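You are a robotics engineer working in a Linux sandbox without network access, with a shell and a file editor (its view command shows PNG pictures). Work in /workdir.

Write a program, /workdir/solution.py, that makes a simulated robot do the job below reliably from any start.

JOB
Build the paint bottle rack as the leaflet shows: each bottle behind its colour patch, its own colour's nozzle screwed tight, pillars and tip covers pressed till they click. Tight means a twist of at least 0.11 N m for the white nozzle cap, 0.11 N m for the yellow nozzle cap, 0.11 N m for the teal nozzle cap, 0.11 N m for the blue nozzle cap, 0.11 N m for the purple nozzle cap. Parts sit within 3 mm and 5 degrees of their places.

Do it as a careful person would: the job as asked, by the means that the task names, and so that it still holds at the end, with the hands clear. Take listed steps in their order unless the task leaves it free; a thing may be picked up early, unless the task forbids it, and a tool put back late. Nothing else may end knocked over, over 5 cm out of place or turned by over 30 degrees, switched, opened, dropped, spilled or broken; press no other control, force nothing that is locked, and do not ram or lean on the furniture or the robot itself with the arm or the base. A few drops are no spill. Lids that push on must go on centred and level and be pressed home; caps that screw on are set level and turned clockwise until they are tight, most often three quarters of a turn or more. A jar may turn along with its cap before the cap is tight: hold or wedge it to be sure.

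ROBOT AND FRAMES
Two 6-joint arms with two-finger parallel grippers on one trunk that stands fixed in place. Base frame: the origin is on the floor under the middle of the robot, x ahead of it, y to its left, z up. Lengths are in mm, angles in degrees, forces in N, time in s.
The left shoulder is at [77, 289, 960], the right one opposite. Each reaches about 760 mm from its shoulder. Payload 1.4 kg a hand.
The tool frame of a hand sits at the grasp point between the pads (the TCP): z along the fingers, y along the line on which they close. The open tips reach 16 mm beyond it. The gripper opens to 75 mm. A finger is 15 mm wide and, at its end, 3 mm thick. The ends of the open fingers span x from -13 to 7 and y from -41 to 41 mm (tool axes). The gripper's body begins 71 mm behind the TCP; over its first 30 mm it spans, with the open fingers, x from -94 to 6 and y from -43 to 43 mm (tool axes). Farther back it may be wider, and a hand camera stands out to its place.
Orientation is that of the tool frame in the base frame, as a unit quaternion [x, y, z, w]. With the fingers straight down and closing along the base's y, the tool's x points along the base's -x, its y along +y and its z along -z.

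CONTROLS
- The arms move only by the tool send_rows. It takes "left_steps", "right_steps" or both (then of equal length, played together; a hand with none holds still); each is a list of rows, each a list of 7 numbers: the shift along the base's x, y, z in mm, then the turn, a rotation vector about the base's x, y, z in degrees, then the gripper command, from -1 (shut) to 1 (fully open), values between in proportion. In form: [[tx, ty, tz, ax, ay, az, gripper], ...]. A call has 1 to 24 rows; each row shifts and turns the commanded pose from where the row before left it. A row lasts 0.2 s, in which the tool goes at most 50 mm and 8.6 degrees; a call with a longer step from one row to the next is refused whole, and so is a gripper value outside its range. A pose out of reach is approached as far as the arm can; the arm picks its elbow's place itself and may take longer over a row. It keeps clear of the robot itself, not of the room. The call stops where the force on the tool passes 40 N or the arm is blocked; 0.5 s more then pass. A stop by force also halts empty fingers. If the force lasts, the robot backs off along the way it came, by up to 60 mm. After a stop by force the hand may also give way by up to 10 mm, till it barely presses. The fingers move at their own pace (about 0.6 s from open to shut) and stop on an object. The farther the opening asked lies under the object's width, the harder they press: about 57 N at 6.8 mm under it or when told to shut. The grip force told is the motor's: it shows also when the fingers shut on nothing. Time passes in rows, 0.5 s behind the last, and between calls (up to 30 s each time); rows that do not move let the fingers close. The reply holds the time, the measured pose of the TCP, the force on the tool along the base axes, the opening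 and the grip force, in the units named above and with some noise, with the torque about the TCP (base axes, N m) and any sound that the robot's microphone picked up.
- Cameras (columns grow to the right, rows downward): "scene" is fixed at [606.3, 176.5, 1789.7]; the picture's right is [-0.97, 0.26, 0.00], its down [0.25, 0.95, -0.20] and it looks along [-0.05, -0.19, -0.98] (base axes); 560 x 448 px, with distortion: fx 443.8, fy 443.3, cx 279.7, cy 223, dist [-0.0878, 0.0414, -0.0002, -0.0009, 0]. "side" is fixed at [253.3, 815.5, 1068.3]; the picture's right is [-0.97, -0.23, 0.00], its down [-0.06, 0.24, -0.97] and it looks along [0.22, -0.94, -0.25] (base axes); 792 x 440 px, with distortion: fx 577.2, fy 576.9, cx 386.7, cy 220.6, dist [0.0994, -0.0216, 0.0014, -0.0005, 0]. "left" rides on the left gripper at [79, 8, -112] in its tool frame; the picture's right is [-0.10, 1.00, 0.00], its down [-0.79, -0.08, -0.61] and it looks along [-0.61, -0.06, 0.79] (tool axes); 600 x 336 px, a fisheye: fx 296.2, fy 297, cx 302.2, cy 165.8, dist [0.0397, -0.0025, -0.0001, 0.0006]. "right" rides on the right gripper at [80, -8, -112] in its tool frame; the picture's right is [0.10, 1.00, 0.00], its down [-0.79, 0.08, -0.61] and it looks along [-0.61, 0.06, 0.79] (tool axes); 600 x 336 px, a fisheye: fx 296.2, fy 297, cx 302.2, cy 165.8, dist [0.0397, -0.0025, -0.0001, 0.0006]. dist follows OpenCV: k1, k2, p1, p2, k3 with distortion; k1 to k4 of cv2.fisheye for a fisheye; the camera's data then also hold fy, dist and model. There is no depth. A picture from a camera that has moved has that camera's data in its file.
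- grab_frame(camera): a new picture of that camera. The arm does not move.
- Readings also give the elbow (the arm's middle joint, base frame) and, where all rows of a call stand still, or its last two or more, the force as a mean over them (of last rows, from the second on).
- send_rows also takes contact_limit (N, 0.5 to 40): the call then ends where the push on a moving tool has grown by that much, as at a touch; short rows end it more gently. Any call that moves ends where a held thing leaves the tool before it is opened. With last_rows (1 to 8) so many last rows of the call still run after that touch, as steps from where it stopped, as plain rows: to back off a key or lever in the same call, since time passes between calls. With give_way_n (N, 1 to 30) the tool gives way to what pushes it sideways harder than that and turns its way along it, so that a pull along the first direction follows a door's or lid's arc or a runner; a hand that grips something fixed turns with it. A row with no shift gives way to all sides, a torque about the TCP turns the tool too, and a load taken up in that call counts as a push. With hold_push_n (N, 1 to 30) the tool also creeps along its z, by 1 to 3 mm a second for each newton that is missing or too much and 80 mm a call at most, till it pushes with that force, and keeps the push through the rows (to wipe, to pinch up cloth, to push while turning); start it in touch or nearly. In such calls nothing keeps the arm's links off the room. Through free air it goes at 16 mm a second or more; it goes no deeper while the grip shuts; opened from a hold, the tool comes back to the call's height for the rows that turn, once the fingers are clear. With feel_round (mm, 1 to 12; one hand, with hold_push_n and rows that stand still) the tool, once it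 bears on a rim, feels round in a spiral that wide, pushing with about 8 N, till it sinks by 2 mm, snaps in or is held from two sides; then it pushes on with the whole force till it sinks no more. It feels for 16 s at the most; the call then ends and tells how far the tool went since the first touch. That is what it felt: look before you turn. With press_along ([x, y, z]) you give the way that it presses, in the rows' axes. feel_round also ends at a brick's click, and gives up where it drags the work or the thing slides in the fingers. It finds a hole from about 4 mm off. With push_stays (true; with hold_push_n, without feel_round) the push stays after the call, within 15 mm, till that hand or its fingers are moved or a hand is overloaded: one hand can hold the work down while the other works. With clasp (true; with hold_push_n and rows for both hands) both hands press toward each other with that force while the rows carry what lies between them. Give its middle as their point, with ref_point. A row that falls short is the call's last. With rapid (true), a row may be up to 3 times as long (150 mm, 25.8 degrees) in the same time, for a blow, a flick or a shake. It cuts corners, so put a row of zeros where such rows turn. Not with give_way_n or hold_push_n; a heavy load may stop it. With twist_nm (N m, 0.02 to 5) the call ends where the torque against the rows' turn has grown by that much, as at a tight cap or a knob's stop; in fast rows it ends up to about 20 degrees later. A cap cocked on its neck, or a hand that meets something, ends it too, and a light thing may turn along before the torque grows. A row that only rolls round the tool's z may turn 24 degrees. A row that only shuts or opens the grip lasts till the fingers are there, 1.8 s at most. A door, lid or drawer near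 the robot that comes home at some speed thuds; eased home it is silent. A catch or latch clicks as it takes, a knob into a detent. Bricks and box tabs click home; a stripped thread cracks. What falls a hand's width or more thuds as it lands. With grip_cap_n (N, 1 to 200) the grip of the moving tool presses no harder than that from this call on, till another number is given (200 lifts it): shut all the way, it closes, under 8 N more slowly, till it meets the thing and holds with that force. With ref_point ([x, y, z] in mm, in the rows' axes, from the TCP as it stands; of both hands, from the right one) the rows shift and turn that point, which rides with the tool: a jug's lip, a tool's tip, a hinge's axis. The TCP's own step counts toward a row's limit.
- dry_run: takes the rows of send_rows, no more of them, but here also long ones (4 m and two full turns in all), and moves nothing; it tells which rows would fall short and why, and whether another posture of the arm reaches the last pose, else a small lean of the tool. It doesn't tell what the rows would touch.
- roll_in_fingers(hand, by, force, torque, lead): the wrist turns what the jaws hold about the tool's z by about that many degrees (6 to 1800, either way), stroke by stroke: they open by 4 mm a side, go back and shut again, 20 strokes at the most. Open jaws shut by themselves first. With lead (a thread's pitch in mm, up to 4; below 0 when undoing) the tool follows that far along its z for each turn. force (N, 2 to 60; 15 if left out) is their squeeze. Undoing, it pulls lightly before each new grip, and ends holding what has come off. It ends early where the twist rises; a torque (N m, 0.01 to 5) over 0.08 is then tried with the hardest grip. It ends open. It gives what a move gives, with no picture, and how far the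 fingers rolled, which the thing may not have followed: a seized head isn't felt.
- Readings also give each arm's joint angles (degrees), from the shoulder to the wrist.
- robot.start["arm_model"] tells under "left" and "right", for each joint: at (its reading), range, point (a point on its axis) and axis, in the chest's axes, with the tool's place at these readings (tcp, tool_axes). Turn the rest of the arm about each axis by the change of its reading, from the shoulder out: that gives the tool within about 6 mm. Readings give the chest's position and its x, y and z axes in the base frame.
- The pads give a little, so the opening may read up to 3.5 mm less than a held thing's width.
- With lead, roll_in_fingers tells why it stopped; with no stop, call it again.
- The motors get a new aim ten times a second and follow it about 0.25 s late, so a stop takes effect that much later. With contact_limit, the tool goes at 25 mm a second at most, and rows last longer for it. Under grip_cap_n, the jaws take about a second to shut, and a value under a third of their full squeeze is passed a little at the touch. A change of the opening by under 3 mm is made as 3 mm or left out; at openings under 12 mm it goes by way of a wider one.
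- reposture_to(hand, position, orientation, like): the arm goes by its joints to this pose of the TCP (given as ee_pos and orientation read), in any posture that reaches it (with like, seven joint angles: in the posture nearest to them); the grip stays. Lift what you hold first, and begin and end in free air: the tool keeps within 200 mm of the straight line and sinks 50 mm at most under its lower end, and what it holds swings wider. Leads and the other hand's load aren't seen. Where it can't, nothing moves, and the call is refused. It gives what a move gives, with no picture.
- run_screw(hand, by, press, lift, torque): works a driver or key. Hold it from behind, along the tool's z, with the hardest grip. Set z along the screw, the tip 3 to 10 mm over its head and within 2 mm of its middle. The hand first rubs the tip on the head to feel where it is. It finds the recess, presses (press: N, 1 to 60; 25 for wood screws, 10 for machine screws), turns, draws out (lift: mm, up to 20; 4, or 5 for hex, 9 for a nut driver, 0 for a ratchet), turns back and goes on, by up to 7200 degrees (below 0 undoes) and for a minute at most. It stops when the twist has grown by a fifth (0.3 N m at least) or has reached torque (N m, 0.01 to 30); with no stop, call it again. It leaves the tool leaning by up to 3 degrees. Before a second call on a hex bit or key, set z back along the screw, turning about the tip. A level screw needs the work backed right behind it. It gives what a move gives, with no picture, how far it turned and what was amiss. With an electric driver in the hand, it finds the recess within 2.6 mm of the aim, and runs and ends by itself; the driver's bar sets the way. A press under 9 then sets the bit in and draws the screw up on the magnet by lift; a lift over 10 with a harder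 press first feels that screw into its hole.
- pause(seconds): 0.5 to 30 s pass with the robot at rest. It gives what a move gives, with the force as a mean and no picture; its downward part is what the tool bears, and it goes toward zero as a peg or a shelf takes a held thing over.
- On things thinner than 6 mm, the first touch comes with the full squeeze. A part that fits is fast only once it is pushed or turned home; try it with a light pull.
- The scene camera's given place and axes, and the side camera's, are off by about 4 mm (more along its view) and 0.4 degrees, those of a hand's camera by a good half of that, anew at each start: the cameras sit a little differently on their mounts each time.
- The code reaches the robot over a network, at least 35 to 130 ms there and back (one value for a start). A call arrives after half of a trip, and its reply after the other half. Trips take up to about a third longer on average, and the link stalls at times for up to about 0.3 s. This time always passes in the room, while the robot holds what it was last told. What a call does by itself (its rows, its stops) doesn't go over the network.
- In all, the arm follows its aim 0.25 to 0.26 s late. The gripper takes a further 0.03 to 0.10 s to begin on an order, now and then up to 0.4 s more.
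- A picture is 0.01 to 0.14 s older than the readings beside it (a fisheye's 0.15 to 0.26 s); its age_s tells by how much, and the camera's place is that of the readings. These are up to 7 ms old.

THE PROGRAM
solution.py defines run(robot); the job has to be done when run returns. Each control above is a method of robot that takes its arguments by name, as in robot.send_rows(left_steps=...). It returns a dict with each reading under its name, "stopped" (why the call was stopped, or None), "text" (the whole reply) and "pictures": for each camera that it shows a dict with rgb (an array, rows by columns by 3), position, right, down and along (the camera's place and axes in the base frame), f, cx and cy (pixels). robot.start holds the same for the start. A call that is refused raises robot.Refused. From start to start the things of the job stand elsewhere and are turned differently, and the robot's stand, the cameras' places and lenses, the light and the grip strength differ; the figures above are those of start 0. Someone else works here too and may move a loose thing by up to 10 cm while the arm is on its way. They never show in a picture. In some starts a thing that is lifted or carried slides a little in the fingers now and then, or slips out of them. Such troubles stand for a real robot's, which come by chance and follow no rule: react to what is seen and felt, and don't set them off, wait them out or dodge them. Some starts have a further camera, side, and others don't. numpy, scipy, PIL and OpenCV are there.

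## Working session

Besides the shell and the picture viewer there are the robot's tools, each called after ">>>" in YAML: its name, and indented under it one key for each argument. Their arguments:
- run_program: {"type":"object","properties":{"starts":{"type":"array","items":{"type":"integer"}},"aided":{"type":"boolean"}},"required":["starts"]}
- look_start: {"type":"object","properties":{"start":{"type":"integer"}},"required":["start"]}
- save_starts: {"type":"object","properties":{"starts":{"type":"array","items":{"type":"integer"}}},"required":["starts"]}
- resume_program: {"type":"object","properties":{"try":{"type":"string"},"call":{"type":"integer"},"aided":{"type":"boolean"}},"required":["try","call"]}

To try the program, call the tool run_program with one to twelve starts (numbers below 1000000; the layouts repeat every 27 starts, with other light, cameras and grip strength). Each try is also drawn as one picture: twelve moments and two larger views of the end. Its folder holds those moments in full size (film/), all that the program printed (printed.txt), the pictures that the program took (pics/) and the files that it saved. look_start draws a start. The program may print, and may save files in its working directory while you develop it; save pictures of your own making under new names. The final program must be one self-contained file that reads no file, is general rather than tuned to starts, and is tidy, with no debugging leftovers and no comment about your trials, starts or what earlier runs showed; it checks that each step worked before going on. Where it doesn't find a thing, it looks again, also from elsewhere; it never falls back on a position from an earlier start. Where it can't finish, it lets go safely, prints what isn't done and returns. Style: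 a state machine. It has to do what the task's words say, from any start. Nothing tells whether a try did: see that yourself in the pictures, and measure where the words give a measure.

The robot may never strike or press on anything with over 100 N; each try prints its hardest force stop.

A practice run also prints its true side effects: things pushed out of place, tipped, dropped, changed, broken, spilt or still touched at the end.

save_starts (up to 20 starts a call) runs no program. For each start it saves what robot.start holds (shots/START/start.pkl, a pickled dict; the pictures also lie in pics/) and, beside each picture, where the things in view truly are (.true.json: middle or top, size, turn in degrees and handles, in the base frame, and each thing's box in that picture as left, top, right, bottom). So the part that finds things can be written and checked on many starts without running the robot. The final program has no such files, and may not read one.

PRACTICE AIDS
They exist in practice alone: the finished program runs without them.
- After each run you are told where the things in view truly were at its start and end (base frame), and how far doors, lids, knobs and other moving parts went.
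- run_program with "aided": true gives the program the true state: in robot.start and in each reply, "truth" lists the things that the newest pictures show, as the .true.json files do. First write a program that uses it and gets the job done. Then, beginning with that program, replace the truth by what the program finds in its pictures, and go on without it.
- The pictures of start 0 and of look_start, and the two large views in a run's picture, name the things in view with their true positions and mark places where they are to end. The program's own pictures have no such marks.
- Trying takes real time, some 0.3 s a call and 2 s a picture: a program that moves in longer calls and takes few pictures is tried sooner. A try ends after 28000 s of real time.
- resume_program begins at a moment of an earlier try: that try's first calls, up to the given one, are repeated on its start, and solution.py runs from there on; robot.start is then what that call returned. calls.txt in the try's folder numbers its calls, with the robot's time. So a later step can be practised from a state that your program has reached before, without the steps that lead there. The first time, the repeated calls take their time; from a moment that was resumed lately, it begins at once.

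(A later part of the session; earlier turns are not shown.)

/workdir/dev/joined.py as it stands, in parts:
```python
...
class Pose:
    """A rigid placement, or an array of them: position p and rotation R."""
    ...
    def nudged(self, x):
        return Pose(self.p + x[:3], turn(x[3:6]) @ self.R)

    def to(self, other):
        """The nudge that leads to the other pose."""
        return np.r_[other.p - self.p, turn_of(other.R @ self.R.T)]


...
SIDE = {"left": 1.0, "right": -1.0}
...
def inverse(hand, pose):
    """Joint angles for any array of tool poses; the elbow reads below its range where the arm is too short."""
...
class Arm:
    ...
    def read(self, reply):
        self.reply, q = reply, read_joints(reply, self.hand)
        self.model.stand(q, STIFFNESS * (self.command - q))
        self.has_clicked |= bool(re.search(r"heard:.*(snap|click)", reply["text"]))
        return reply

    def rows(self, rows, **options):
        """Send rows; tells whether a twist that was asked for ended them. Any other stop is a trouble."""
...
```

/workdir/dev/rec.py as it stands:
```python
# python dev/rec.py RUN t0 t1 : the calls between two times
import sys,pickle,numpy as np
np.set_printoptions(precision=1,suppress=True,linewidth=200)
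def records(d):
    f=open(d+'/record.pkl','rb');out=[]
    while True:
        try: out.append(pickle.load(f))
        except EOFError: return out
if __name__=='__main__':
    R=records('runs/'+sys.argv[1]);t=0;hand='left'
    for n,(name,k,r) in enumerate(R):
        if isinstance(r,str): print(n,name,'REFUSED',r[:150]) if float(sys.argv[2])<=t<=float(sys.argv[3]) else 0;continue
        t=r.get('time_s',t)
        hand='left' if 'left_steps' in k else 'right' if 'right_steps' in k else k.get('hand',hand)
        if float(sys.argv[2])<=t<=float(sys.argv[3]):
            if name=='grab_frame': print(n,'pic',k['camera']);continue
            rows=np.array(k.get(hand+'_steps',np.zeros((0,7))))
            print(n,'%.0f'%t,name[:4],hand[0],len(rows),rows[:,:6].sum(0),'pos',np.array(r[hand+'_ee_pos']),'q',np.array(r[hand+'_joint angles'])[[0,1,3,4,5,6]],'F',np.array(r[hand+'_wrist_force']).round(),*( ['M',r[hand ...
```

View /workdir/dev/v/m1.png

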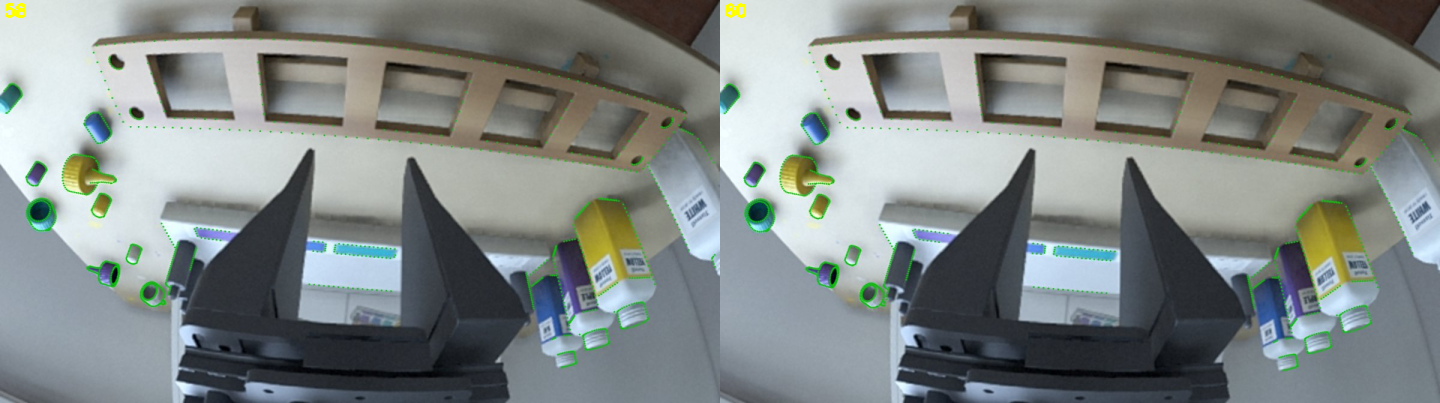

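View /workdir/runs/031_start31/film.png

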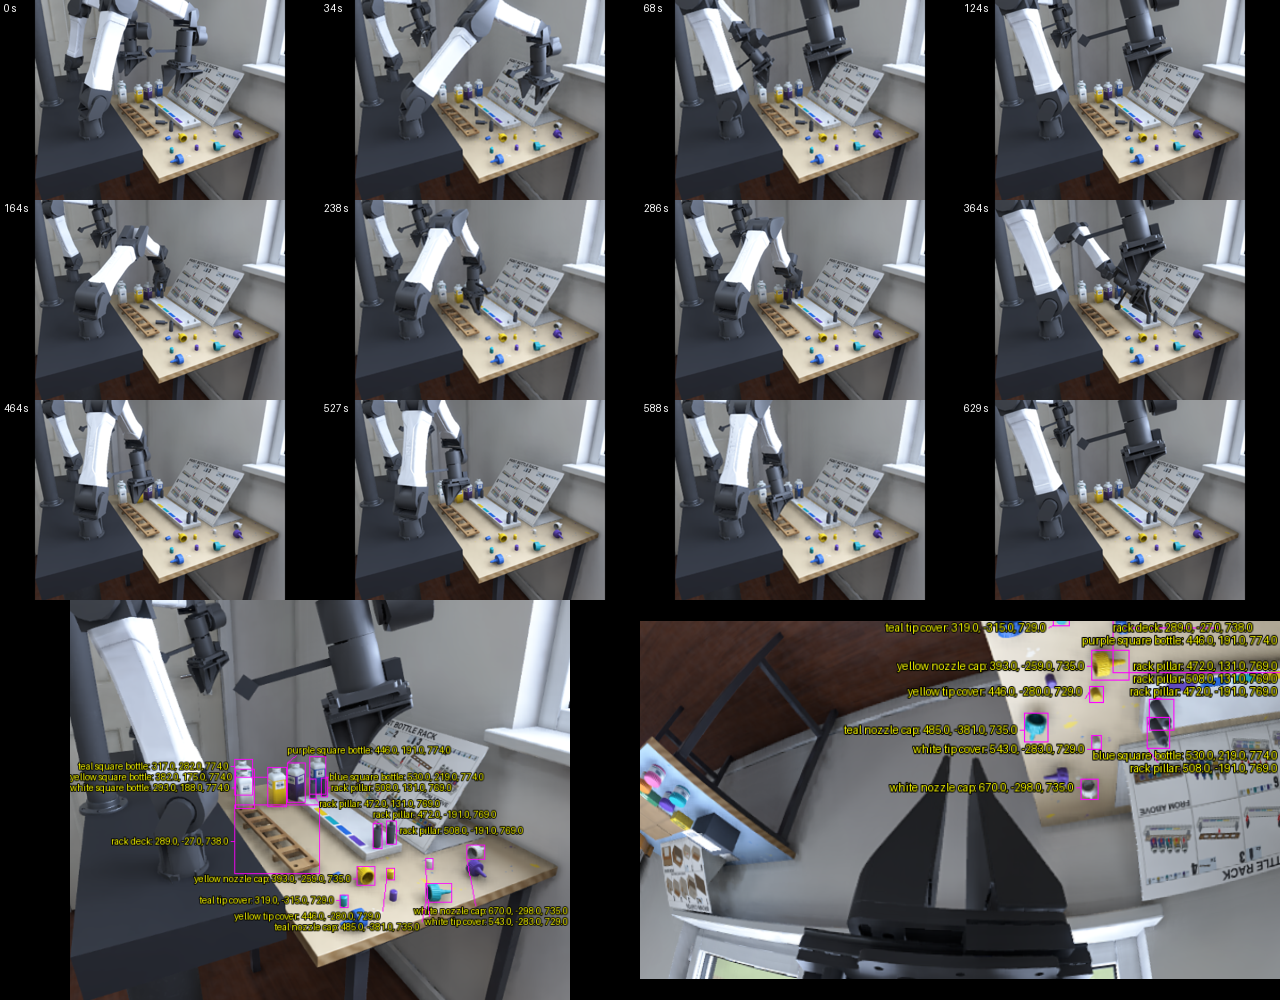

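```bash
cd /workdir; python - <<'EOF'
import sys;sys.path.insert(0,'dev');from rec import *
R=records('runs/031_start31')
for n in (261,272): print(R[n][2]['text'],'\n')
print(R[0][2].keys())
import glob,collections,re
C=collections.Counter()
for d in glob.glob('runs/031*'):
    for name,k,r in records(d):
        if isinstance(r,str): C['REF '+name+re.sub(r'[-\d.]+','N',r)[:150]]+=1;continue
        for l in r['text'].splitlines(): C[re.sub(r'\[.*\]|[-\d.]+','N',l)[:200]]+=1
for l,c in C.most_common(): print(c,l)
EOF
grep -l TRUNK dev/*.py; grep -n 'dry_run' dev/*.py | head
```

```text
time_s: 378.0
left_ee_pos: [248.3, 409.9, 1021.1]
left_orientation: [-0.181, 0.975, 0.064, 0.111]
left_wrist_force: [0.7, -1.0, -2.9]
left_moment: [0.07, -0.03, 0.05]
left_grip_width: 26.7
left_finger_force: 0.1
left_joint angles: [-26.4, -14.7, 0.0, 107.2, 73.1, 93.5, -5.9]
left_elbow: [18.1, 279.1, 1215.1]
right_ee_pos: [284.3, -44.7, 786.9]
right_orientation: [-0.019, 0.989, 0.026, 0.145]
right_wrist_force: [0.5, 0.8, 2.0]
right_moment: [-0.07, 0.06, -0.01]
right_grip_width: 37.7
right_finger_force: 0.0
right_joint angles: [48.5, 24.0, 0.0, 122.3, 20.1, 100.1, 45.0]
right_elbow: [144.9, -205.0, 1201.1]
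right hand out of reach, approached as far as the arm can: row 2 (row 2: the arm would meet the robot's body; short by 3.0 mm and 0.0 degrees)
right joints allow a turn about the tool's z of: [70.0, -160.0]
chest position: [0.1, -0.2, 959.9]
chest axes: [[1.0, 0.0, 0.0], [0.0, 1.0, 0.0], [0.0, 0.0, 1.0]] 

time_s: 389.5
left_ee_pos: [248.5, 410.4, 1022.2]
left_orientation: [-0.181, 0.975, 0.064, 0.112]
left_wrist_force: [1.0, -0.6, -1.4]
left_moment: [0.07, -0.03, 0.07]
left_grip_width: 26.7
left_finger_force: 0.0
left_joint angles: [-26.5, -14.7, 0.0, 107.1, 73.2, 93.5, -5.9]
left_elbow: [18.1, 279.1, 1215.1]
right_ee_pos: [283.9, -46.8, 777.4]
right_orientation: [-0.02, 0.991, 0.015, 0.133]
right_wrist_force: [-3.1, -2.8, 1.0]
right_moment: [0.04, -0.03, -0.02]
right_grip_width: 37.7
right_finger_force: 0.1
right_joint angles: [48.2, 26.4, 0.0, 121.3, 20.6, 100.0, 45.0]
right_elbow: [151.1, -197.9, 1195.9]
right hand out of reach, approached as far as the arm can: row 7 (row 7: the arm would meet the robot's body; short by 3.0 mm and 1.0 degrees)
right joints allow a turn about the tool's z of: [70.0, -170.0]
chest position: [0.1, -0.2, 959.9]
chest axes: [[1.0, 0.0, 0.0], [0.0, 1.0, 0.0], [0.0, 0.0, 1.0]] 

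dict_keys(['stopped', 'text', 'time_s', 'left_ee_pos', 'left_orientation', 'left_wrist_force', 'left_moment', 'left_grip_width', 'left_finger_force', 'left_joint angles', 'left_elbow', 'right_ee_pos', 'right_orientation', 'right_wrist_force', 'right_moment', 'right_grip_width', 'right_finger_force', 'right_joint angles', 'right_elbow', 'chest position', 'chest axes', 'pictures', 'arm_model'])
7958 time_s: N
7958 left_ee_pos: N
7958 left_orientation: N
7958 left_wrist_force: N
7958 left_moment: N
7958 left_grip_width: N
7958 left_finger_force: N
7958 left_joint angles: N
7958 left_elbow: N
7958 right_ee_pos: N
7958 right_orientation: N
7958 right_wrist_force: N
7958 right_moment: N
7958 right_grip_width: N
7958 right_finger_force: N
7958 right_joint angles: N
7958 right_elbow: N
7958 chest position: N
7958 chest axes: N
3367 left joints allow a turn about the tool's z of: N
3230 left_mean force: N
3230 right_mean force: N
2831 right joints allow a turn about the tool's z of: N
1978 taken
1741 stops so far: N, the hardest at N N
1210 stops so far: N
41 heard: snap
22 stopped in row N (left hand): the torque grew by the amount asked; the commanded pose is now the measured one
18 stopped in row N (right hand): the torque grew by the amount asked; the commanded pose is now the measured one
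13 right hand out of reach, approached as far as the arm can: row N (row N: the arm would meet the robot's body; short by N mm and N degrees)
5 stopped in row N (right hand): the arm was blocked; the commanded pose is now the measured one
4 stopped in row N (left hand): the arm was blocked; the commanded pose is now the measured one
3 stopped in row N (right hand): the force on the tool passed its limit at N N (the readings are from after the stop); the commanded pose is now the measured one
1 right hand out of reach, approached as far as the arm can: row N (row N: joint N at its end (N is at the shoulder); short by N mm and N degrees)
1 right hand out of reach, approached as far as the arm can: row N (row N: the arm is stretched; short by N mm and N degrees)
dev/joined.py
```

```bash
cd /workdir; f(){ grep -v 'RECOVER\|TROUBLE' $1 | cut -c1-190; }; f runs/031_start39/log.txt | sed -n '/^ *[0-9]* CHOOSE/,$p' | grep -v 'seen\|press\|line_up\|see_load\|heard' | sed -n '18,90p'; echo; f runs/031_start41/log.txt | sed -n '/^ *[0-9]* CHOOSE/,$p' | head -60
```

```text
  198    lower [ 3.7 -0.5 -0.3  0.2 -1.   0. ]
  200    set_opening 27 -> 26.6 0.1N
  202 CHOOSE pillar cpu 66 ck128
  202    plan_leg pillar right -90/-30 14/60 hold105 last=True cost 16 to [ 509. -196.  742.] 0.3s
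  202 TAKE pillar cpu 67 
  213    lower [-0.8  1.1 -1.1  0.4  0.7 -0. ]
  214    set_opening 0 -> 16.8 52.9N
  216 FIT pillar cpu 67 
  238    set_opening 27 -> 26.8 0.0N
  240 CHECK pillar cpu 68 
  240    sits True [ 0.  -0.2 -0.5] tilt 0.3
  240 CHOOSE pillar cpu 68 ck160
  240    plan_leg pillar left 0/-15 -90/-14 hold113 last=False cost 42 to [380. 117. 729.] 6.5s
  240    plan_leg pillar right 66/0 -90/0 hold121 last=False cost 29 to [ 500. -243.  729.] 5.0s
  240    plan_leg pillar right 66/0 -90/0 hold121 last=False cost 29 to [ 500. -243.  729.] 5.2s
  240    plan_leg pillar left 0/-15 -90/-14 hold113 last=False cost 35 to [380. 117. 729.] 5.2s
  240 TAKE pillar cpu 90 
  279    lower [ 1.7  0.8  2.2  0.5 -0.5 -0.1]
  280    set_opening 0 -> 16.7 53.1N
  282 SET_DOWN pillar cpu 91 
  294    lower [ 3.2 -0.5 -0.5 -0.  -1.1  0. ]
  296    set_opening 27 -> 26.6 0.2N
  298 CHOOSE pillar cpu 92 ck189
  298    plan_leg pillar right -89/-37 44/52 hold101 last=True cost 16 to [474. 126. 742.] 0.3s
  298 TAKE pillar cpu 92 
  310    lower [-1.1  0.3 -0.4  0.4  0.7 -0.1]
  311    set_opening 0 -> 17.0 52.8N
  313 FIT pillar cpu 93 
  340    set_opening 27 -> 27.0 0.1N
  341 CHECK pillar cpu 94 
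  341    sits True [-0.2  0.3 -0.2] tilt 0.1
  341 CHOOSE pillar cpu 94 ck223
  341    plan_leg pillar None 0.0s
choose: no way to fit the pillar
  343 CHOOSE pillar cpu 94 ck225
  343 FIND pillar cpu 95 
  343    search pillar False  1.4s
  360    search pillar True (array([420., 395., 729.]), np.float64(-0.0)) 3.0s
  360 CHOOSE pillar cpu 100 ck234
  360    plan_leg pillar left 80/0 -90/0 hold25 last=False cost 32 to [380. -12. 729.] 4.6s
  360    plan_leg pillar None 0.0s
  360 TAKE pillar cpu 104 
  375    search pillar False  0.9s
take: the pillar is not as it was
  378 CHOOSE pillar cpu 106 ck240
  378 FIND pillar cpu 106 
  378    search pillar False  1.6s
  389    search pillar True (array([548.,  79., 729.]), np.float64(0.0)) 2.7s
  389 CHOOSE pillar cpu 111 ck249
  389    plan_leg pillar None 0.0s
  389    plan_leg pillar None 0.0s
choose: no way to fit the pillar
  393 CHOOSE pillar cpu 111 ck251
  393 FIND pillar cpu 111 
  393    search pillar False  1.4s
  403    search pillar True (array([289., 362., 729.]), np.float64(-0.0)) 2.1s
  403 CHOOSE pillar cpu 115 ck258
  403    plan_leg pillar left 69/7 -90/7 hold29 last=False cost 33 to [380. -12. 729.] 4.8s
  403    plan_leg pillar None 0.0s
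  403 TAKE pillar cpu 120 
  418    search pillar False  0.9s
take: the pillar is not as it was
  421 CHOOSE pillar cpu 122 ck264
  421 FIND pillar cpu 122 
  421    search pillar False  1.6s
  431    search pillar True (array([553., 101., 729.]), np.float64(0.0)) 2.6s
  431 CHOOSE pillar cpu 127 ck272
  431    plan_leg pillar left -33/14 -90/15 hold33 last=False cost 39 to [380. -12. 729.] 5.6s
  431    plan_leg pillar None 0.0s
  431 TAKE pillar cpu 133 
  445    resync left
  448    search blue cover True (array([ 459., -331.,  727.]), np.float64(-0.0)) 0.7s
  448    search pillar True (array([ 578., -416.,  729.]), np.float64(0.0)) 1.0s

   99 CHOOSE pillar cpu 38 ck73
   99    #18 seen 21 bas:400/410 [ 0.1 -0.2  0.2] pbot:L89/121 ybot:L91/135 pil:75/84 [ 0.1 -0.  -0. ] 0.3s
   99    plan_leg pillar left -75/52 -14/52 hold102 last=True cost 11 to [601.  82. 742.] 0.7s
   99 TAKE pillar cpu 39 
  137    #19 seen 13 bas:119/122 [ 0.1  0.8 -1. ] pil:L53/73 [-0.4  1.5 -0. ] pcap:L39/56 bcap:L58/81 ycap:L54/78 tcov:L12/22 ycov:L12/16 0.2s
  139    line_up [-1.1  0.8 -6.8  0.1  0.3 -0.2]
  141    lower [-0.1 -0.3  0.4 -0.4 -0.2 -0.2]
  142    set_opening 0 -> 16.8 55.0N
  144    #20 seen 11 bas:130/138 [-0.2  0.2 -0.7] pil:L38/61 [ 0.2 -0.2 -0.6] bcov:L28/42 0.2s
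  144 FIT pillar cpu 40 
  150    #21 seen 5 bas:223/242 [-1.1  0.3 -0.4] bbot:L28/34 pil:53/61 [ 0.   0.1 -0. ] 0.1s
  150    see_load off [ 1.4  3.9 23.9]
  154    line_up [-4.   1.6 -9.7  0.6  0.1  1.3]
  154    #22 seen 5 bas:232/259 [-0.5  0.2 -0.3] pil:54/60 [ 0. -0. -0.] 0.1s
  154    see_load off [ 4.3 -1.7 21.7]
  158    press 3 [ 1.6 -0.2 10.9] F[ 1.4 -1.   8.2]
  158    #23 seen 5 bas:222/252 [0.3 0.1 0.1] bbot:L28/36 pil:55/59 [ 0.  0. -0.] 0.1s
  158    see_load off [ 1.2 -0.2 11.2]
  160    #24 seen 5 bas:205/240 [-0.6  0.  -0.3] pil:54/60 [ 0. -0. -0.] 0.1s
  160    see_load off [-0.1  1.3 14.7]
  164    line_up [-1.9  0.9 -5.2  0.6  0.2  0.2]
  164    #25 seen 5 bas:216/248 [-0.4 -0.   0.1] pil:54/59 [-0.  0.  0.] 0.1s
  164    see_load off [ 2.  -0.8 16.8]
  167    press 3 [-0.9  0.1  6.5] F[ 1.9 -0.6  3. ]
  167    #26 seen 5 bas:167/197 [-0.4  0.2  0.3] pil:56/59 [ 0. -0. -0.] 0.1s
  167    see_load off [-0.4 -0.   6.4]
  169    press 7 [-0.5 -0.7  0.5] F[ 1.9 -1.   7.8]
  171    press 10 [-1.3 -1.3 -0.7] F[ 3. -1. 10.]
  172    press 13 [-1.3 -1.5 -0.9] F[ 3.3 -1.2 13.1]
  174    press 16 [-3.5 -1.1 -3.1] F[ 2.3 -1.1 14.4]
  176    press 19 [-3.4 -1.4 -3.6] F[ 2.1 -0.4 17.5]
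  178    read ['heard: snap', 'stopped in row 5 (left hand): the arm was blocked; the commanded pose is now the measured one']
  178    resync left
fit: stopped in row 5 (left hand): the arm was blocked; the commanded pose is now the measured one
  182    resync left
  182 PUT_BACK pillar cpu 41 
  186    resync left
  187    #27 seen 4 bas:NO L115/229 pbot:L27/38 pil:L45/48 [-2.1 -0.3  0.1] pil:NO L4/60 pil:NO L5/46 pil:NO L6/78 0.3s
  189    #28 seen 4 bas:NO L66/326 pbot:L25/38 pil:45/48 [-0. -0.  0.] pil:NO L3/84 pil:NO L6/46 pil:NO L11/85 0.3s
  189    search base False  0.1s
  189    search pillar False  0.8s
  189    search pillar False  0.8s
  189    search pillar False  0.8s
  207    lower [-14.9 -23.8 -24.6  -9.6   9.   -6.2]
  209    set_opening 27 -> 26.7 0.1N
  211    #29 seen 3 bas:? L30/105 pil:? L7/40 0.2s
  211 CHOOSE pillar cpu 45 ck131
  211    #30 seen 11 bas:NO L39/389 pil:NO L22/86 pil:NO L29/86 pil:NO L21/86 0.3s
  211    search base False  0.4s
  211    search pillar False  2.3s
  211    search pillar False  2.3s
  211    search pillar True (array([ 231., -247.,  747.]), np.float64(1.0)) 2.2s
  230    #31 seen 2 bas:NO L21/194 tbot:L24/40 ybot:L66/112 pil:NO L4/53 0.2s
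  232    #32 seen 3 bas:NO L15/172 ybot:L67/110 wbot:L56/82 pil:NO L4/52 0.2s
  232    search base False  0.5s
  232    search pillar False  3.0s
  240    #33 seen 6 bas:NO L32/297 0.2s
  242    #34 seen 6 bas:NO L31/346 0.2s
  242    search base False  0.6s
  242    search base False  0.6s
```

```bash
cd /workdir; for d in runs/031_*; do echo "== $d"; awk '/ FIT /{n=$3" "$4; p=""} /   press /{p=p" "$3} /heard/{p=p" SNAP"} /blocked/&&/read/{p=p" BLOCK"} / (CHECK|RECOVER) /{if(n!="") printf "%s:%s | ", n, p; n=""} END{print ""}' $d/log.txt; done; python dev/rec.py 031_start41 166 190 M
```

```text
== runs/031_start27
pillar cpu: 3 7 10 13 16 SNAP 19 | pillar cpu: 3 3 3 3 3 3 3 3 | pillar cpu: 3 3 3 7 SNAP 10 | pillar cpu: 3 7 10 13 16 SNAP 19 | pillar cpu: 3 7 SNAP 10 | deck cpu: 3 2 | white bottle: 3 2 4 | yellow bottle: 3 3 3 2 | teal bottle: 3 2 | blue bottle: | blue bottle: 3 2 4 | purple bottle: | purple bottle: 3 2 4 7 | white cap: 3 3 3 3 3 3 3 3 | blue cap: 3 2 4 7 | purple cap: 3 2 4 7 | white cap: 3 2 4 | teal cap: 3 2 4 7 | yellow cap: 3 2 | white cover: 3 7 10 SNAP 13 | yellow cover: 3 7 10 SNAP 13 | teal cover: 3 7 10 13 SNAP 16 | blue cover: 3 7 10 13 16 19 BLOCK | blue cover: 3 7 10 13 SNAP 16 | purple cover: 3 7 10 13 SNAP 16 | 
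== runs/031_start31
pillar cpu: 3 7 10 SNAP 13 | pillar cpu: 3 7 10 SNAP 13 | pillar cpu: 3 7 10 13 SNAP 16 | pillar cpu: 3 7 10 13 SNAP 16 | 
== runs/031_start33
pillar cpu: 3 7 10 SNAP 13 | pillar cpu: 3 7 10 13 SNAP 16 | pillar cpu: 3 7 10 13 SNAP 16 | pillar cpu: 3 7 10 13 SNAP 16 | deck cpu: 3 2 4 | white bottle: 3 2 4 | yellow bottle: 3 2 | teal bottle: 3 2 4 | blue bottle: 3 3 3 2 4 7 | purple bottle: 3 2 4 | white cap: 3 2 | yellow cap: 3 3 3 3 3 3 3 3 | yellow cap: 3 2 | teal cap: 3 3 3 2 4 7 | blue cap: 3 2 | purple cap: 3 2 4 7 | white cover: 3 7 10 SNAP 13 | teal cover: 3 3 7 10 13 SNAP 16 | blue cover: 3 7 10 13 SNAP 16 | purple cover: 3 7 10 SNAP 13 | 
== runs/031_start36
pillar cpu: 3 7 10 13 SNAP 16 | pillar cpu: 3 7 10 13 SNAP 16 | pillar cpu: 3 7 10 13 SNAP 16 | pillar cpu: 3 7 10 13 SNAP 16 | deck cpu: 3 2 | white bottle: 3 2 4 7 | yellow bottle: 3 2 4 | teal bottle: 3 3 2 | blue bottle: 3 3 2 4 | purple bottle: 3 3 3 3 3 3 3 3 | purple bottle: 3 3 3 3 3 3 3 2 4 | white cap: 3 2 | blue cap: 3 2 4 7 | purple cap: 3 3 2 4 7 | teal cap: 3 2 4 7 | yellow cap: 3 3 3 2 | white cover: 3 3 3 7 10 13 16 19 22 25 28 BLOCK | white cover: 3 7 10 SNAP 13 | yellow cover: 3 7 10 13 SNAP 16 | teal cover: 3 7 10 13 16 19 22 25 28 31 | blue cover: 3 7 10 13 SNAP 16 | purple cover: 3 3 7 10 13 16 19 22 25 28 31 | 
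== runs/031_start39
pillar cpu: 3 7 10 SNAP 13 | pillar cpu: 3 7 10 13 SNAP 16 | pillar cpu: 3 7 10 13 SNAP 16 | 
== runs/031_start41
pillar cpu: 3 3 7 10 13 16 19 SNAP BLOCK | 
== runs/031_start50
pillar cpu: 3 7 10 SNAP 13 | pillar cpu: 3 7 10 SNAP 13 | pillar cpu: 3 7 10 SNAP 13 | 
== runs/031_start53
pillar cpu: 3 7 10 13 SNAP 16 | pillar cpu: 3 7 10 13 SNAP 16 | pillar cpu: 3 7 10 13 SNAP 16 | pillar cpu: 3 BLOCK | pillar cpu: 3 7 SNAP 10 | deck cpu: 3 2 | white bottle: 3 2 4 7 | white bottle: 3 2 | yellow bottle: 3 2 | teal bottle: 3 2 | blue bottle: 3 3 2 | purple bottle: 3 2 | white cap: 3 2 4 7 BLOCK | teal cap: 3 2 4 7 | yellow cap: 3 2 4 7 | blue cap: 3 2 4 7 | purple cap: 3 2 | yellow cover: 3 7 10 SNAP 13 | teal cover: 3 7 10 13 BLOCK | teal cover: 3 7 10 13 16 19 22 SNAP BLOCK | 
104 167 send l 5 [-18.2   7.  -27.3   2.2   4.3  -0. ] pos [598.8  75.4 799.6] q [ 23.9  48.7  95.  -18.9  95.7   4.7] F [ 2. -1.  3.] M [-0.02, 0.01, 0.01] 
105 pic left
106 169 send l 5 [-28.6  10.9 -37.9   2.9   6.8  -0.2] pos [597.5  74.5 792. ] q [ 24.   49.6  95.1 -19.7  95.7   4.8] F [ 2. -1.  8.] M [-0.05, 0.02, -0.06] 
107 171 send l 5 [-22.2   8.6 -22.7   2.1   5.1  -0.2] pos [596.   74.1 789.4] q [ 24.1  49.8  95.3 -19.8  95.7   4.8] F [ 3. -1. 10.] M [0.04, 0.07, -0.07] 
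108 172 send l 5 [-23.1   9.7 -20.5   2.1   5.1  -0.1] pos [595.4  74.9 787.8] q [ 24.   49.9  95.5 -20.   95.5   4.8] F [ 3. -1. 13.] M [0.04, 0.08, -0.05] 
109 174 send l 5 [-23.9  10.8 -18.2   2.1   5.1  -0. ] pos [592.5  75.  784.1] q [ 24.1  50.1  95.8 -19.9  95.5   4.9] F [ 2. -1. 14.] M [-0.05, -0.05, -0.01] 
110 176 send l 5 [-25.2  10.1 -15.8   2.1   5.1  -0.2] pos [591.8  75.  782.2] q [ 24.1  50.2  95.8 -19.8  95.4   4.9] F [ 2. -0. 18.] M [-0.06, -0.09, -0.01] 
111 178 send l 5 [-25.7  11.  -13.4   2.1   5.1  -0.1] pos [597.9  74.9 793.7] q [ 24.1  49.4  96.1 -21.6  95.9   4.6] F [-3.  2.  3.] M [0.33, 0.26, 0.17] stopped in row 5 (left hand): the arm was blocked;
112 178 repo l 0 [0. 0. 0. 0. 0. 0.] pos [598.9  74.9 795.1] q [ 24.   49.3  96.1 -21.7  96.1   4.6] F [ 2. -1. -0.] M [0.33, 0.24, 0.15] 
113 179 send l 1 [ 2.4 -0.   5.6 -0.2 -0.7  0.2] pos [599.3  75.9 795.8] q [ 24.   49.2  96.1 -21.7  96.1   4.5] F [ 4. -1. -1.] M [0.26, 0.17, 0.12] 
114 181 send l 5 [ 3.9 -0.3 44.7 -0.4 -1.2  0.1] pos [591.4  78.1 798.9] q [ 24.1  47.7  95.9 -17.2  96.1   4.9] F [  7.  -3. -12.] M [-0.02, -0.62, 0.26] 
115 182 repo l 0 [0. 0. 0. 0. 0. 0.] pos [589.9  77.5 795.1] q [ 24.1  48.   96.  -17.3  96.1   5.1] F [-0. -1. -3.] M [0.07, -0.4, 0.2] 
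116 185 send l 13 [-122.8   36.4   -7.     0.9    9.3    9.5] pos [473.2 129.1 803.6] q [ 27.1  28.4 123.3 -14.7 106.6  16.1] F [-4.  7.  7.] M [-0.45, 0.34, -0.19] 
117 186 repo l 0 [0. 0. 0. 0. 0. 0.] pos [473.7 131.2 804.3] q [ 26.9  28.2 123.2 -14.6 106.9  16.3] F [-0.  1.  1.] M [-0.34, 0.14, -0.19] 
118 187 paus l 0 [0. 0. 0. 0. 0. 0.] pos [473.8 131.4 804.4] q [ 26.9  28.2 123.2 -14.6 106.9  16.3] F [-0.  2.  1.] M [-0.29, 0.12, -0.09] 
119 pic left
120 189 paus l 0 [0. 0. 0. 0. 0. 0.] pos [473.8 131.3 804.4] q [ 26.9  28.2 123.2 -14.6 106.9  16.3] F [-1.  1.  1.] M [-0.3, 0.14, -0.11] 
121 pic left
```

```bash
cd /workdir; cat > dev/i1.py <<'EOF'
import sys,glob;sys.path.insert(0,'/workdir/dev');from rec import *
exec(open('/workdir/dev/joined.py').read())
out=[]
for d in sorted(glob.glob('runs/031*')):
    R=records(d);cmd={};prev={}
    def meas(r,h): return Pose(r[h+'_ee_pos'],Rotation.from_quat(r[h+'_orientation']).as_matrix())
    for h in SIDE: cmd[h]=meas(R[0][2],h);prev[h]=cmd[h]
    for n,(name,k,r) in enumerate(R):
        if isinstance(r,str) or name in('grab_frame','start'): continue
        if name=='reposture_to': cmd[k['hand']]=Pose(k['position'],Rotation.from_quat(k['orientation']).as_matrix())
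        if name=='send_rows':
            h='left' if 'left_steps' in k else 'right';rows=np.array(k[h+'_steps'])
            for row in rows: cmd[h]=cmd[h].nudged(row)
            gap=prev[h].to(cmd[h]);mv=prev[h].to(meas(r,h))
            bl=bool(r['stopped'] and 'blocked' in r['stopped'])
            if bl or np.linalg.norm(gap[:3])>130 and np.linalg.norm(mv[:3])<20:
                dq=inverse(h,cmd[h])-inverse(h,prev[h])
                print(d[-2:],n,'BLOCK' if bl else '     ',len(rows),'gap %.0f mm %.0f deg moved %.1f'%(np.linalg.norm(gap[:3]),np.linalg.norm(gap[3:]),np.linalg.norm(mv[:3])),dq,np.array(r[h+'_wrist_force']).round(),'row',np.abs(rows[0,:3]).max().round(1))
            if r['stopped']: cmd[h]=meas(r,h)
        for h in SIDE: prev[h]=meas(r,h)
EOF
python dev/i1.py
```

```text
27 110       5 gap 142 mm 24 deg moved 1.8 [ 0.1  6.6  4.1 13.1 -0.7 -0.1] [-0. -1. 16.] row 6.9
27 111       5 gap 165 mm 28 deg moved 4.4 [ 0.1  7.7  4.9 15.4 -0.9 -0.2] [ 1. -1. 16.] row 7.2
27 414       5 gap 142 mm 24 deg moved 4.4 [-0.1  7.1  5.  11.9 -0.1 -0.1] [ 2. -0. 17.] row 6.1
27 1805       5 gap 144 mm 24 deg moved 2.8 [-0.   6.2  4.3 13.1  0.9  0.2] [-3. -2. 13.] row 8.1
27 1840       5 gap 154 mm 27 deg moved 2.1 [-0.   7.6  4.2 14.8  1.  -0. ] [-1.  0. 15.] row 6.4
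27 1880       5 gap 159 mm 27 deg moved 1.9 [-0.   6.3  3.9 16.8  0.4 -0.3] [ 1. -1. 13.] row 8.9
27 1881       5 gap 192 mm 33 deg moved 6.1 [ 0.   7.4  4.8 20.9  0.4 -0.4] [ 0. -0. 17.] row 8.0
27 1882       5 gap 220 mm 39 deg moved 2.0 [-0.   8.4  5.5 24.9  0.3 -0.4] [ 2.  0. 20.] row 8.5
27 1883 BLOCK 5 gap 251 mm 45 deg moved 10.6 [ 0.   9.6  6.3 29.1  0.4 -0.4] [-2. -0.  2.] row 8.9
27 1932       5 gap 154 mm 27 deg moved 1.7 [ 0.1  6.1  3.8 16.8  0.4 -0.3] [ 0.  1. 14.] row 8.3
27 1933       5 gap 186 mm 33 deg moved 4.2 [ 0.1  7.4  4.7 20.4  0.4 -0.2] [-2. -1. 16.] row 7.9
27 1979       5 gap 157 mm 27 deg moved 2.2 [ 0.2  6.1  3.9 17.1  1.  -0.3] [ 2.  0. 14.] row 8.9
27 1980       5 gap 189 mm 34 deg moved 4.1 [ 0.1  7.   4.8 21.7  0.8 -0.3] [ 2.  0. 16.] row 8.3
31 103       5 gap 130 mm 20 deg moved 3.0 [ 0.1  6.6  3.2 10.4  0.6 -0. ] [ 1.  2. 13.] row 6.6
31 189       5 gap 153 mm 25 deg moved 2.1 [-0.3  6.   3.6 15.6 -0.4 -0.5] [-0.  1. 13.] row 8.1
31 190       5 gap 186 mm 31 deg moved 5.0 [-0.3  7.2  4.5 19.1 -0.  -0.6] [-0.  1. 16.] row 7.2
31 248       5 gap 163 mm 26 deg moved 1.5 [-0.1  6.8  3.4 15.3 -0.1  0.4] [-0.  1. 14.] row 8.4
31 249       5 gap 197 mm 31 deg moved 4.8 [-0.1  8.3  4.1 19.  -0.   0.5] [-1.  1. 19.] row 7.5
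33 274       5 gap 147 mm 23 deg moved 1.8 [-0.   6.3  3.9 12.6 -0.1  0.1] [-0.  0. 14.] row 7.4
33 275       5 gap 178 mm 28 deg moved 2.2 [-0.   7.8  4.5 15.9 -0.1  0.2] [-3. -2. 17.] row 6.6
33 1536       5 gap 134 mm 24 deg moved 1.5 [-0.2  6.6  4.7 12.7 -0.1  0.3] [-2. -2. 16.] row 5.5
33 1575       5 gap 131 mm 24 deg moved 1.9 [ 0.1  6.4  4.5 12.9 -0.6  0. ] [-2. -1. 16.] row 5.8
33 1618       5 gap 133 mm 24 deg moved 2.1 [-0.4  5.2  4.  14.9 -0.1 -0.3] [ 4.  2. 11.] row 7.3
36 105       5 gap 132 mm 22 deg moved 1.7 [-0.1  6.8  4.1 10.7 -1.4 -0.1] [-0.  0. 16.] row 6.5
36 178       5 gap 145 mm 23 deg moved 2.3 [-0.2  6.8  4.6 12.  -0.4  0. ] [ 3.  0. 16.] row 6.7
36 258       5 gap 138 mm 23 deg moved 4.2 [-0.2  6.4  4.6 11.8 -0.3  0.1] [ 4.  1. 15.] row 6.4
36 1794       5 gap 130 mm 24 deg moved 0.8 [ 0.1  6.3  4.4 13.2  0.4  0.6] [-1.  1. 15.] row 6.0
36 1795       5 gap 152 mm 28 deg moved 5.1 [ 0.1  7.4  5.3 15.4  0.3  0.5] [ 0.  1. 18.] row 6.2
36 1796       5 gap 169 mm 32 deg moved 1.6 [ 0.1  8.3  5.9 17.5  0.3  0.4] [ 3. -1. 22.] row 6.3
36 1797       5 gap 189 mm 36 deg moved 4.2 [ 0.1  9.4  6.7 19.8  0.3  0.4] [ 6. -2. 23.] row 6.4
36 1798       5 gap 206 mm 40 deg moved 2.8 [ 0.1 10.1  7.7 22.   0.2  0.3] [ 2.  0. 24.] row 6.4
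36 1799 BLOCK 5 gap 224 mm 44 deg moved 15.6 [ 0.1 11.   8.5 24.2 -0.1  0.2] [-2.  1.  2.] row 6.5
36 1887       5 gap 142 mm 22 deg moved 4.1 [ 0.3  5.6  4.  11.9  0.8 -0.5] [ 2.  1. 10.] row 11.7
36 1888       5 gap 178 mm 29 deg moved 2.0 [ 0.2  6.9  4.2 17.4  0.8 -0.3] [ 3.  2. 14.] row 10.8
36 1889       5 gap 216 mm 35 deg moved 5.7 [ 0.2  8.4  4.9 21.9  0.7 -0.4] [ 0. -1. 16.] row 9.8
36 1927       5 gap 138 mm 24 deg moved 1.3 [ 0.2  6.6  3.6 13.5  0.2 -0. ] [-5.  2. 14.] row 7.0
36 1928       5 gap 165 mm 29 deg moved 1.5 [ 0.2  7.8  4.7 16.3  0.  -0.1] [-4.  3. 18.] row 7.0
36 1979       5 gap 134 mm 23 deg moved 2.0 [ 0.   5.9  3.8 13.4  0.6 -0. ] [ 1. -0. 14.] row 7.2
36 1980       5 gap 160 mm 28 deg moved 2.5 [ 0.   7.2  4.7 16.   0.7  0.1] [ 2.  0. 15.] row 6.5
36 2060       5 gap 152 mm 25 deg moved 2.4 [ 0.   7.1  3.9 13.6 -0.1 -0.2] [-2.  1. 16.] row 8.2
36 2061       5 gap 181 mm 30 deg moved 1.6 [ 0.1  8.5  5.  16.5 -0.2 -0.2] [-3.  3. 16.] row 7.4
36 2062       5 gap 211 mm 35 deg moved 4.6 [ 0.   9.6  6.3 19.5 -0.4 -0.2] [-1.  0. 22.] row 7.0
39 156       5 gap 146 mm 27 deg moved 3.9 [-0.1  5.8  3.  18.6  0.3 -0. ] [-1. -0. 19.] row 7.7
39 218       5 gap 141 mm 23 deg moved 2.3 [-0.1  6.   3.7 12.9 -0.4 -0.3] [-0. -1. 14.] row 6.9
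39 219       5 gap 170 mm 28 deg moved 2.0 [-0.1  7.2  4.6 15.8 -0.4 -0.2] [-3. -2. 17.] row 6.1
41 108       5 gap 142 mm 23 deg moved 1.9 [-0.   5.5  4.  13.9 -0.2 -0.2] [ 3. -1. 13.] row 7.6
41 109       5 gap 172 mm 29 deg moved 4.7 [-0.   6.8  4.7 17.3 -0.3 -0.2] [ 2. -1. 14.] row 7.9
41 110       5 gap 198 mm 34 deg moved 2.0 [-0.   7.9  5.1 20.6 -0.5 -0.3] [ 2. -0. 18.] row 8.3
41 111 BLOCK 5 gap 226 mm 39 deg moved 13.0 [-0.   9.1  6.  23.9 -0.6 -0.3] [-3.  2.  3.] row 8.5
53 181       5 gap 158 mm 25 deg moved 1.7 [-0.1  6.4  3.5 15.2 -0.2  0.2] [-4.  3. 15.] row 8.2
53 182       5 gap 192 mm 31 deg moved 2.4 [-0.1  7.7  4.5 18.5 -0.5  0.2] [-2.  1. 17.] row 7.5
53 294       5 gap 153 mm 25 deg moved 1.8 [-0.2  6.4  3.4 14.8 -0.1 -0.1] [-2.  2. 15.] row 7.8
53 295       5 gap 185 mm 30 deg moved 3.0 [-0.1  7.6  4.3 18.2  0.1  0. ] [-2.  1. 16.] row 7.0
53 400 BLOCK 4 gap 26 mm 1 deg moved 3.1 [ 0.4 -2.7 -0.1  1.8  1.1  0. ] [ 1. -0. -1.] row 21.8
53 775 BLOCK 5 gap 50 mm 2 deg moved 25.1 [-0.1 -3.9 -3.2  5.5 -0.1  0.1] [1. 0. 1.] row 33.3
53 1466       5 gap 152 mm 25 deg moved 3.3 [ 0.   5.8  5.  14.3  0.8 -0.4] [ 2.  2. 13.] row 8.7
53 1496       5 gap 133 mm 22 deg moved 3.9 [-0.1  5.4  3.4 13.2  0.3 -0.6] [-1. -1. 13.] row 10.2
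53 1497       5 gap 166 mm 28 deg moved 2.6 [-0.1  6.5  4.2 17.4  0.3 -0.6] [-3. -1. 16.] row 9.4
53 1498 BLOCK 5 gap 199 mm 34 deg moved 9.9 [-0.1  7.7  5.1 21.5  1.  -0.4] [-3. -2.  1.] row 8.4
53 1555       5 gap 155 mm 30 deg moved 2.8 [-0.4  5.1  4.7 19.6 -1.6 -1.3] [ 0. -1. 15.] row 6.9
53 1556       5 gap 180 mm 34 deg moved 2.6 [-0.4  6.3  5.3 22.7 -1.6 -1.3] [ 3. -2. 18.] row 7.1
53 1557       5 gap 203 mm 39 deg moved 4.7 [-0.3  7.4  6.  25.8 -1.5 -1.2] [ 2. -2. 20.] row 7.3
53 1558 BLOCK 5 gap 225 mm 44 deg moved 11.1 [-0.3  8.3  6.9 28.5 -1.3 -1.2] [-3.  2.  3.] row 7.5
53 1566 BLOCK 21 gap 212 mm 55 deg moved 48.2 [  0.8  13.3 -14.5  56.   -7.7   3.6] [-4.  4.  3.] row 11.2
53 1723 BLOCK 16 gap 449 mm 71 deg moved 449.2 [ 49.5  81.9 -76.2   0.3  -4.4 -20.7] [-6. -2. -2.] row 20.0
```

```bash
cd /workdir; cat > dev/seg.sh <<'EOF'
#!/bin/bash
# seg.sh RUN t0 t1 [width]
awk -v a=$2 -v b=$3 '{if($1+0==$1&&$1!="")t=$1} t>=a&&t<=b' /workdir/runs/$1/log.txt | grep -v 'RECOVER' | sed 's/  */ /g; s/ [0-9.]*s$//; s/\[ /[/g' | cut -c1-${4:-150}
EOF
chmod +x dev/seg.sh; grep -n -B1 'does not go\|cannot be fitted' runs/031_start{27,33,36,53}/log.txt | grep TROUBLE | cut -c1-100; dev/seg.sh 031_start27 175 330 | grep -v '#.*seen'
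```

```text
runs/031_start27/log.txt-178-  365 TROUBLE at enter:81 < fit:98 < fit:93
runs/031_start27/log.txt-425-  810 TROUBLE at offer:48 < enter:69 < fit:98 < fit:93
runs/031_start27/log.txt-469-  902 TROUBLE at offer:48 < enter:69 < fit:98 < fit:93
runs/031_start27/log.txt-598- 1155 TROUBLE at enter:81 < fit:98 < fit:93
runs/031_start33/log.txt-594- 1314 TROUBLE at enter:81 < fit:98 < fit:93
runs/031_start36/log.txt-512- 1068 TROUBLE at enter:81 < fit:98 < fit:93
runs/031_start36/log.txt-1262- 2674 TROUBLE at press_home:93 < fit:99 < fit:93
runs/031_start36/log.txt-1359- 2841 TROUBLE at press_home:93 < fit:99 < fit:93
runs/031_start53/log.txt-387-  848 TROUBLE at press_home:93 < fit:99 < fit:93
 175 CHECK pillar cpu 49 
 175 sits True [-0. 0.1 0. ] tilt 0.1
 175 CHOOSE pillar cpu 49 ck115
 175 plan_leg pillar right 26/44 -90/-37 hold49 last=False cost 29 to [485. -165. 720.]
 175 plan_leg pillar right -7/52 -75/-37 hold55 last=False cost 28 to [485. -60. 720.]
 175 TAKE pillar cpu 55 
 195 line_up [-2.9 -3.6 -8.9 -0.8 1. -0.5]
 196 lower [-0.1 -0.9 -0.9 -0.2 0.4 -0.4]
 197 set_opening 0 -> 16.4 56.8N
 199 SET_DOWN pillar cpu 56 
 215 lower [1.5 0.6 -1.5 0.5 -0.7 0.1]
 216 set_opening 26 -> 26.5 0.0N
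 218 CHOOSE pillar cpu 57 ck142
 218 plan_leg pillar right 30/37 15/37 hold92 last=True cost 8 to [605. -136. 743.]
 218 TAKE pillar cpu 58 
 230 line_up [-4.9 -2.7 -11.9 -1.2 1. -0.1]
 236 lower [-0.8 0.1 -1. -0.6 -0.2 -0.1]
 237 set_opening 0 -> 16.7 56.5N
 239 FIT pillar cpu 59 
 242 see_load off [2.4 -6.2 34.7]
 254 line_up [-4.7 -2. -10.9 -1. 1. -0.4]
 254 see_load off [4.8 2.4 22.8]
 259 line_up [-2.8 -1.4 -10. -0.9 0.6 -0.4]
 259 see_load off [2.6 1.6 21.6]
 262 press 3 [-0.2 1.1 9.7] F[-3.6 -0.8 4.8]
 262 see_load off [-0.1 0.4 9.9]
 265 see_load off [-1. -0.6 13.3]
 275 line_up [-2.3 -0.7 -7.8 -0.3 0.3 -0.1]
 275 see_load off [2.6 0.8 19.6]
 279 press 3 [-0.2 0.5 10.2] F[-0.5 -0.5 4.7]
 279 see_load off [-0.3 0.3 10. ]
 281 see_load off [-1.1 -0.3 14.9]
 284 line_up [-2.5 -0.9 -6.8 -0.7 1.3 -0.2]
 284 see_load off [5. 1.6 18.2]
 287 press 3 [3.1 1.2 11.5] F[-7.9 -2.7 4.2]
 287 see_load off [2.8 1.2 11.4]
 289 see_load off [0.3 -1.1 14.1]
 292 line_up [-1. -0.2 -3.8 0.2 -0.6 0.1]
 292 see_load off [-1. -1.3 15.4]
 294 line_up [-1.2 -0.4 -3.8 -0. -0.6 -0. ]
 294 see_load off [-1.1 -0.4 15.5]
 297 press 3 [-2.1 -0.6 11.4] F[2.5 1. 8.4]
 297 see_load off [-2.3 -0.7 11.5]
 300 see_load off [0.6 -0.1 20.1]
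 310 line_up [-2.5 -1.3 -9.9 -0.9 0.5 -0.5]
 310 see_load off [2.1 3.3 21.7]
 313 press 3 [-1. 2.4 11.4] F[-2. -0.9 5.3]
 313 see_load off [-1.4 2.3 11.4]
 316 see_load off [0.3 -0.5 19.4]
 318 line_up [-3.3 -0.8 -9.5 0.2 0.9 0.4]
 318 see_load off [3.8 -1.1 20.9]
 322 press 3 [0.8 -1.9 11.5] F[-0.4 0.8 6.3]
 322 see_load off [0.7 -2.2 11.5]
 324 see_load off [-2.2 -0.9 16.1]
```

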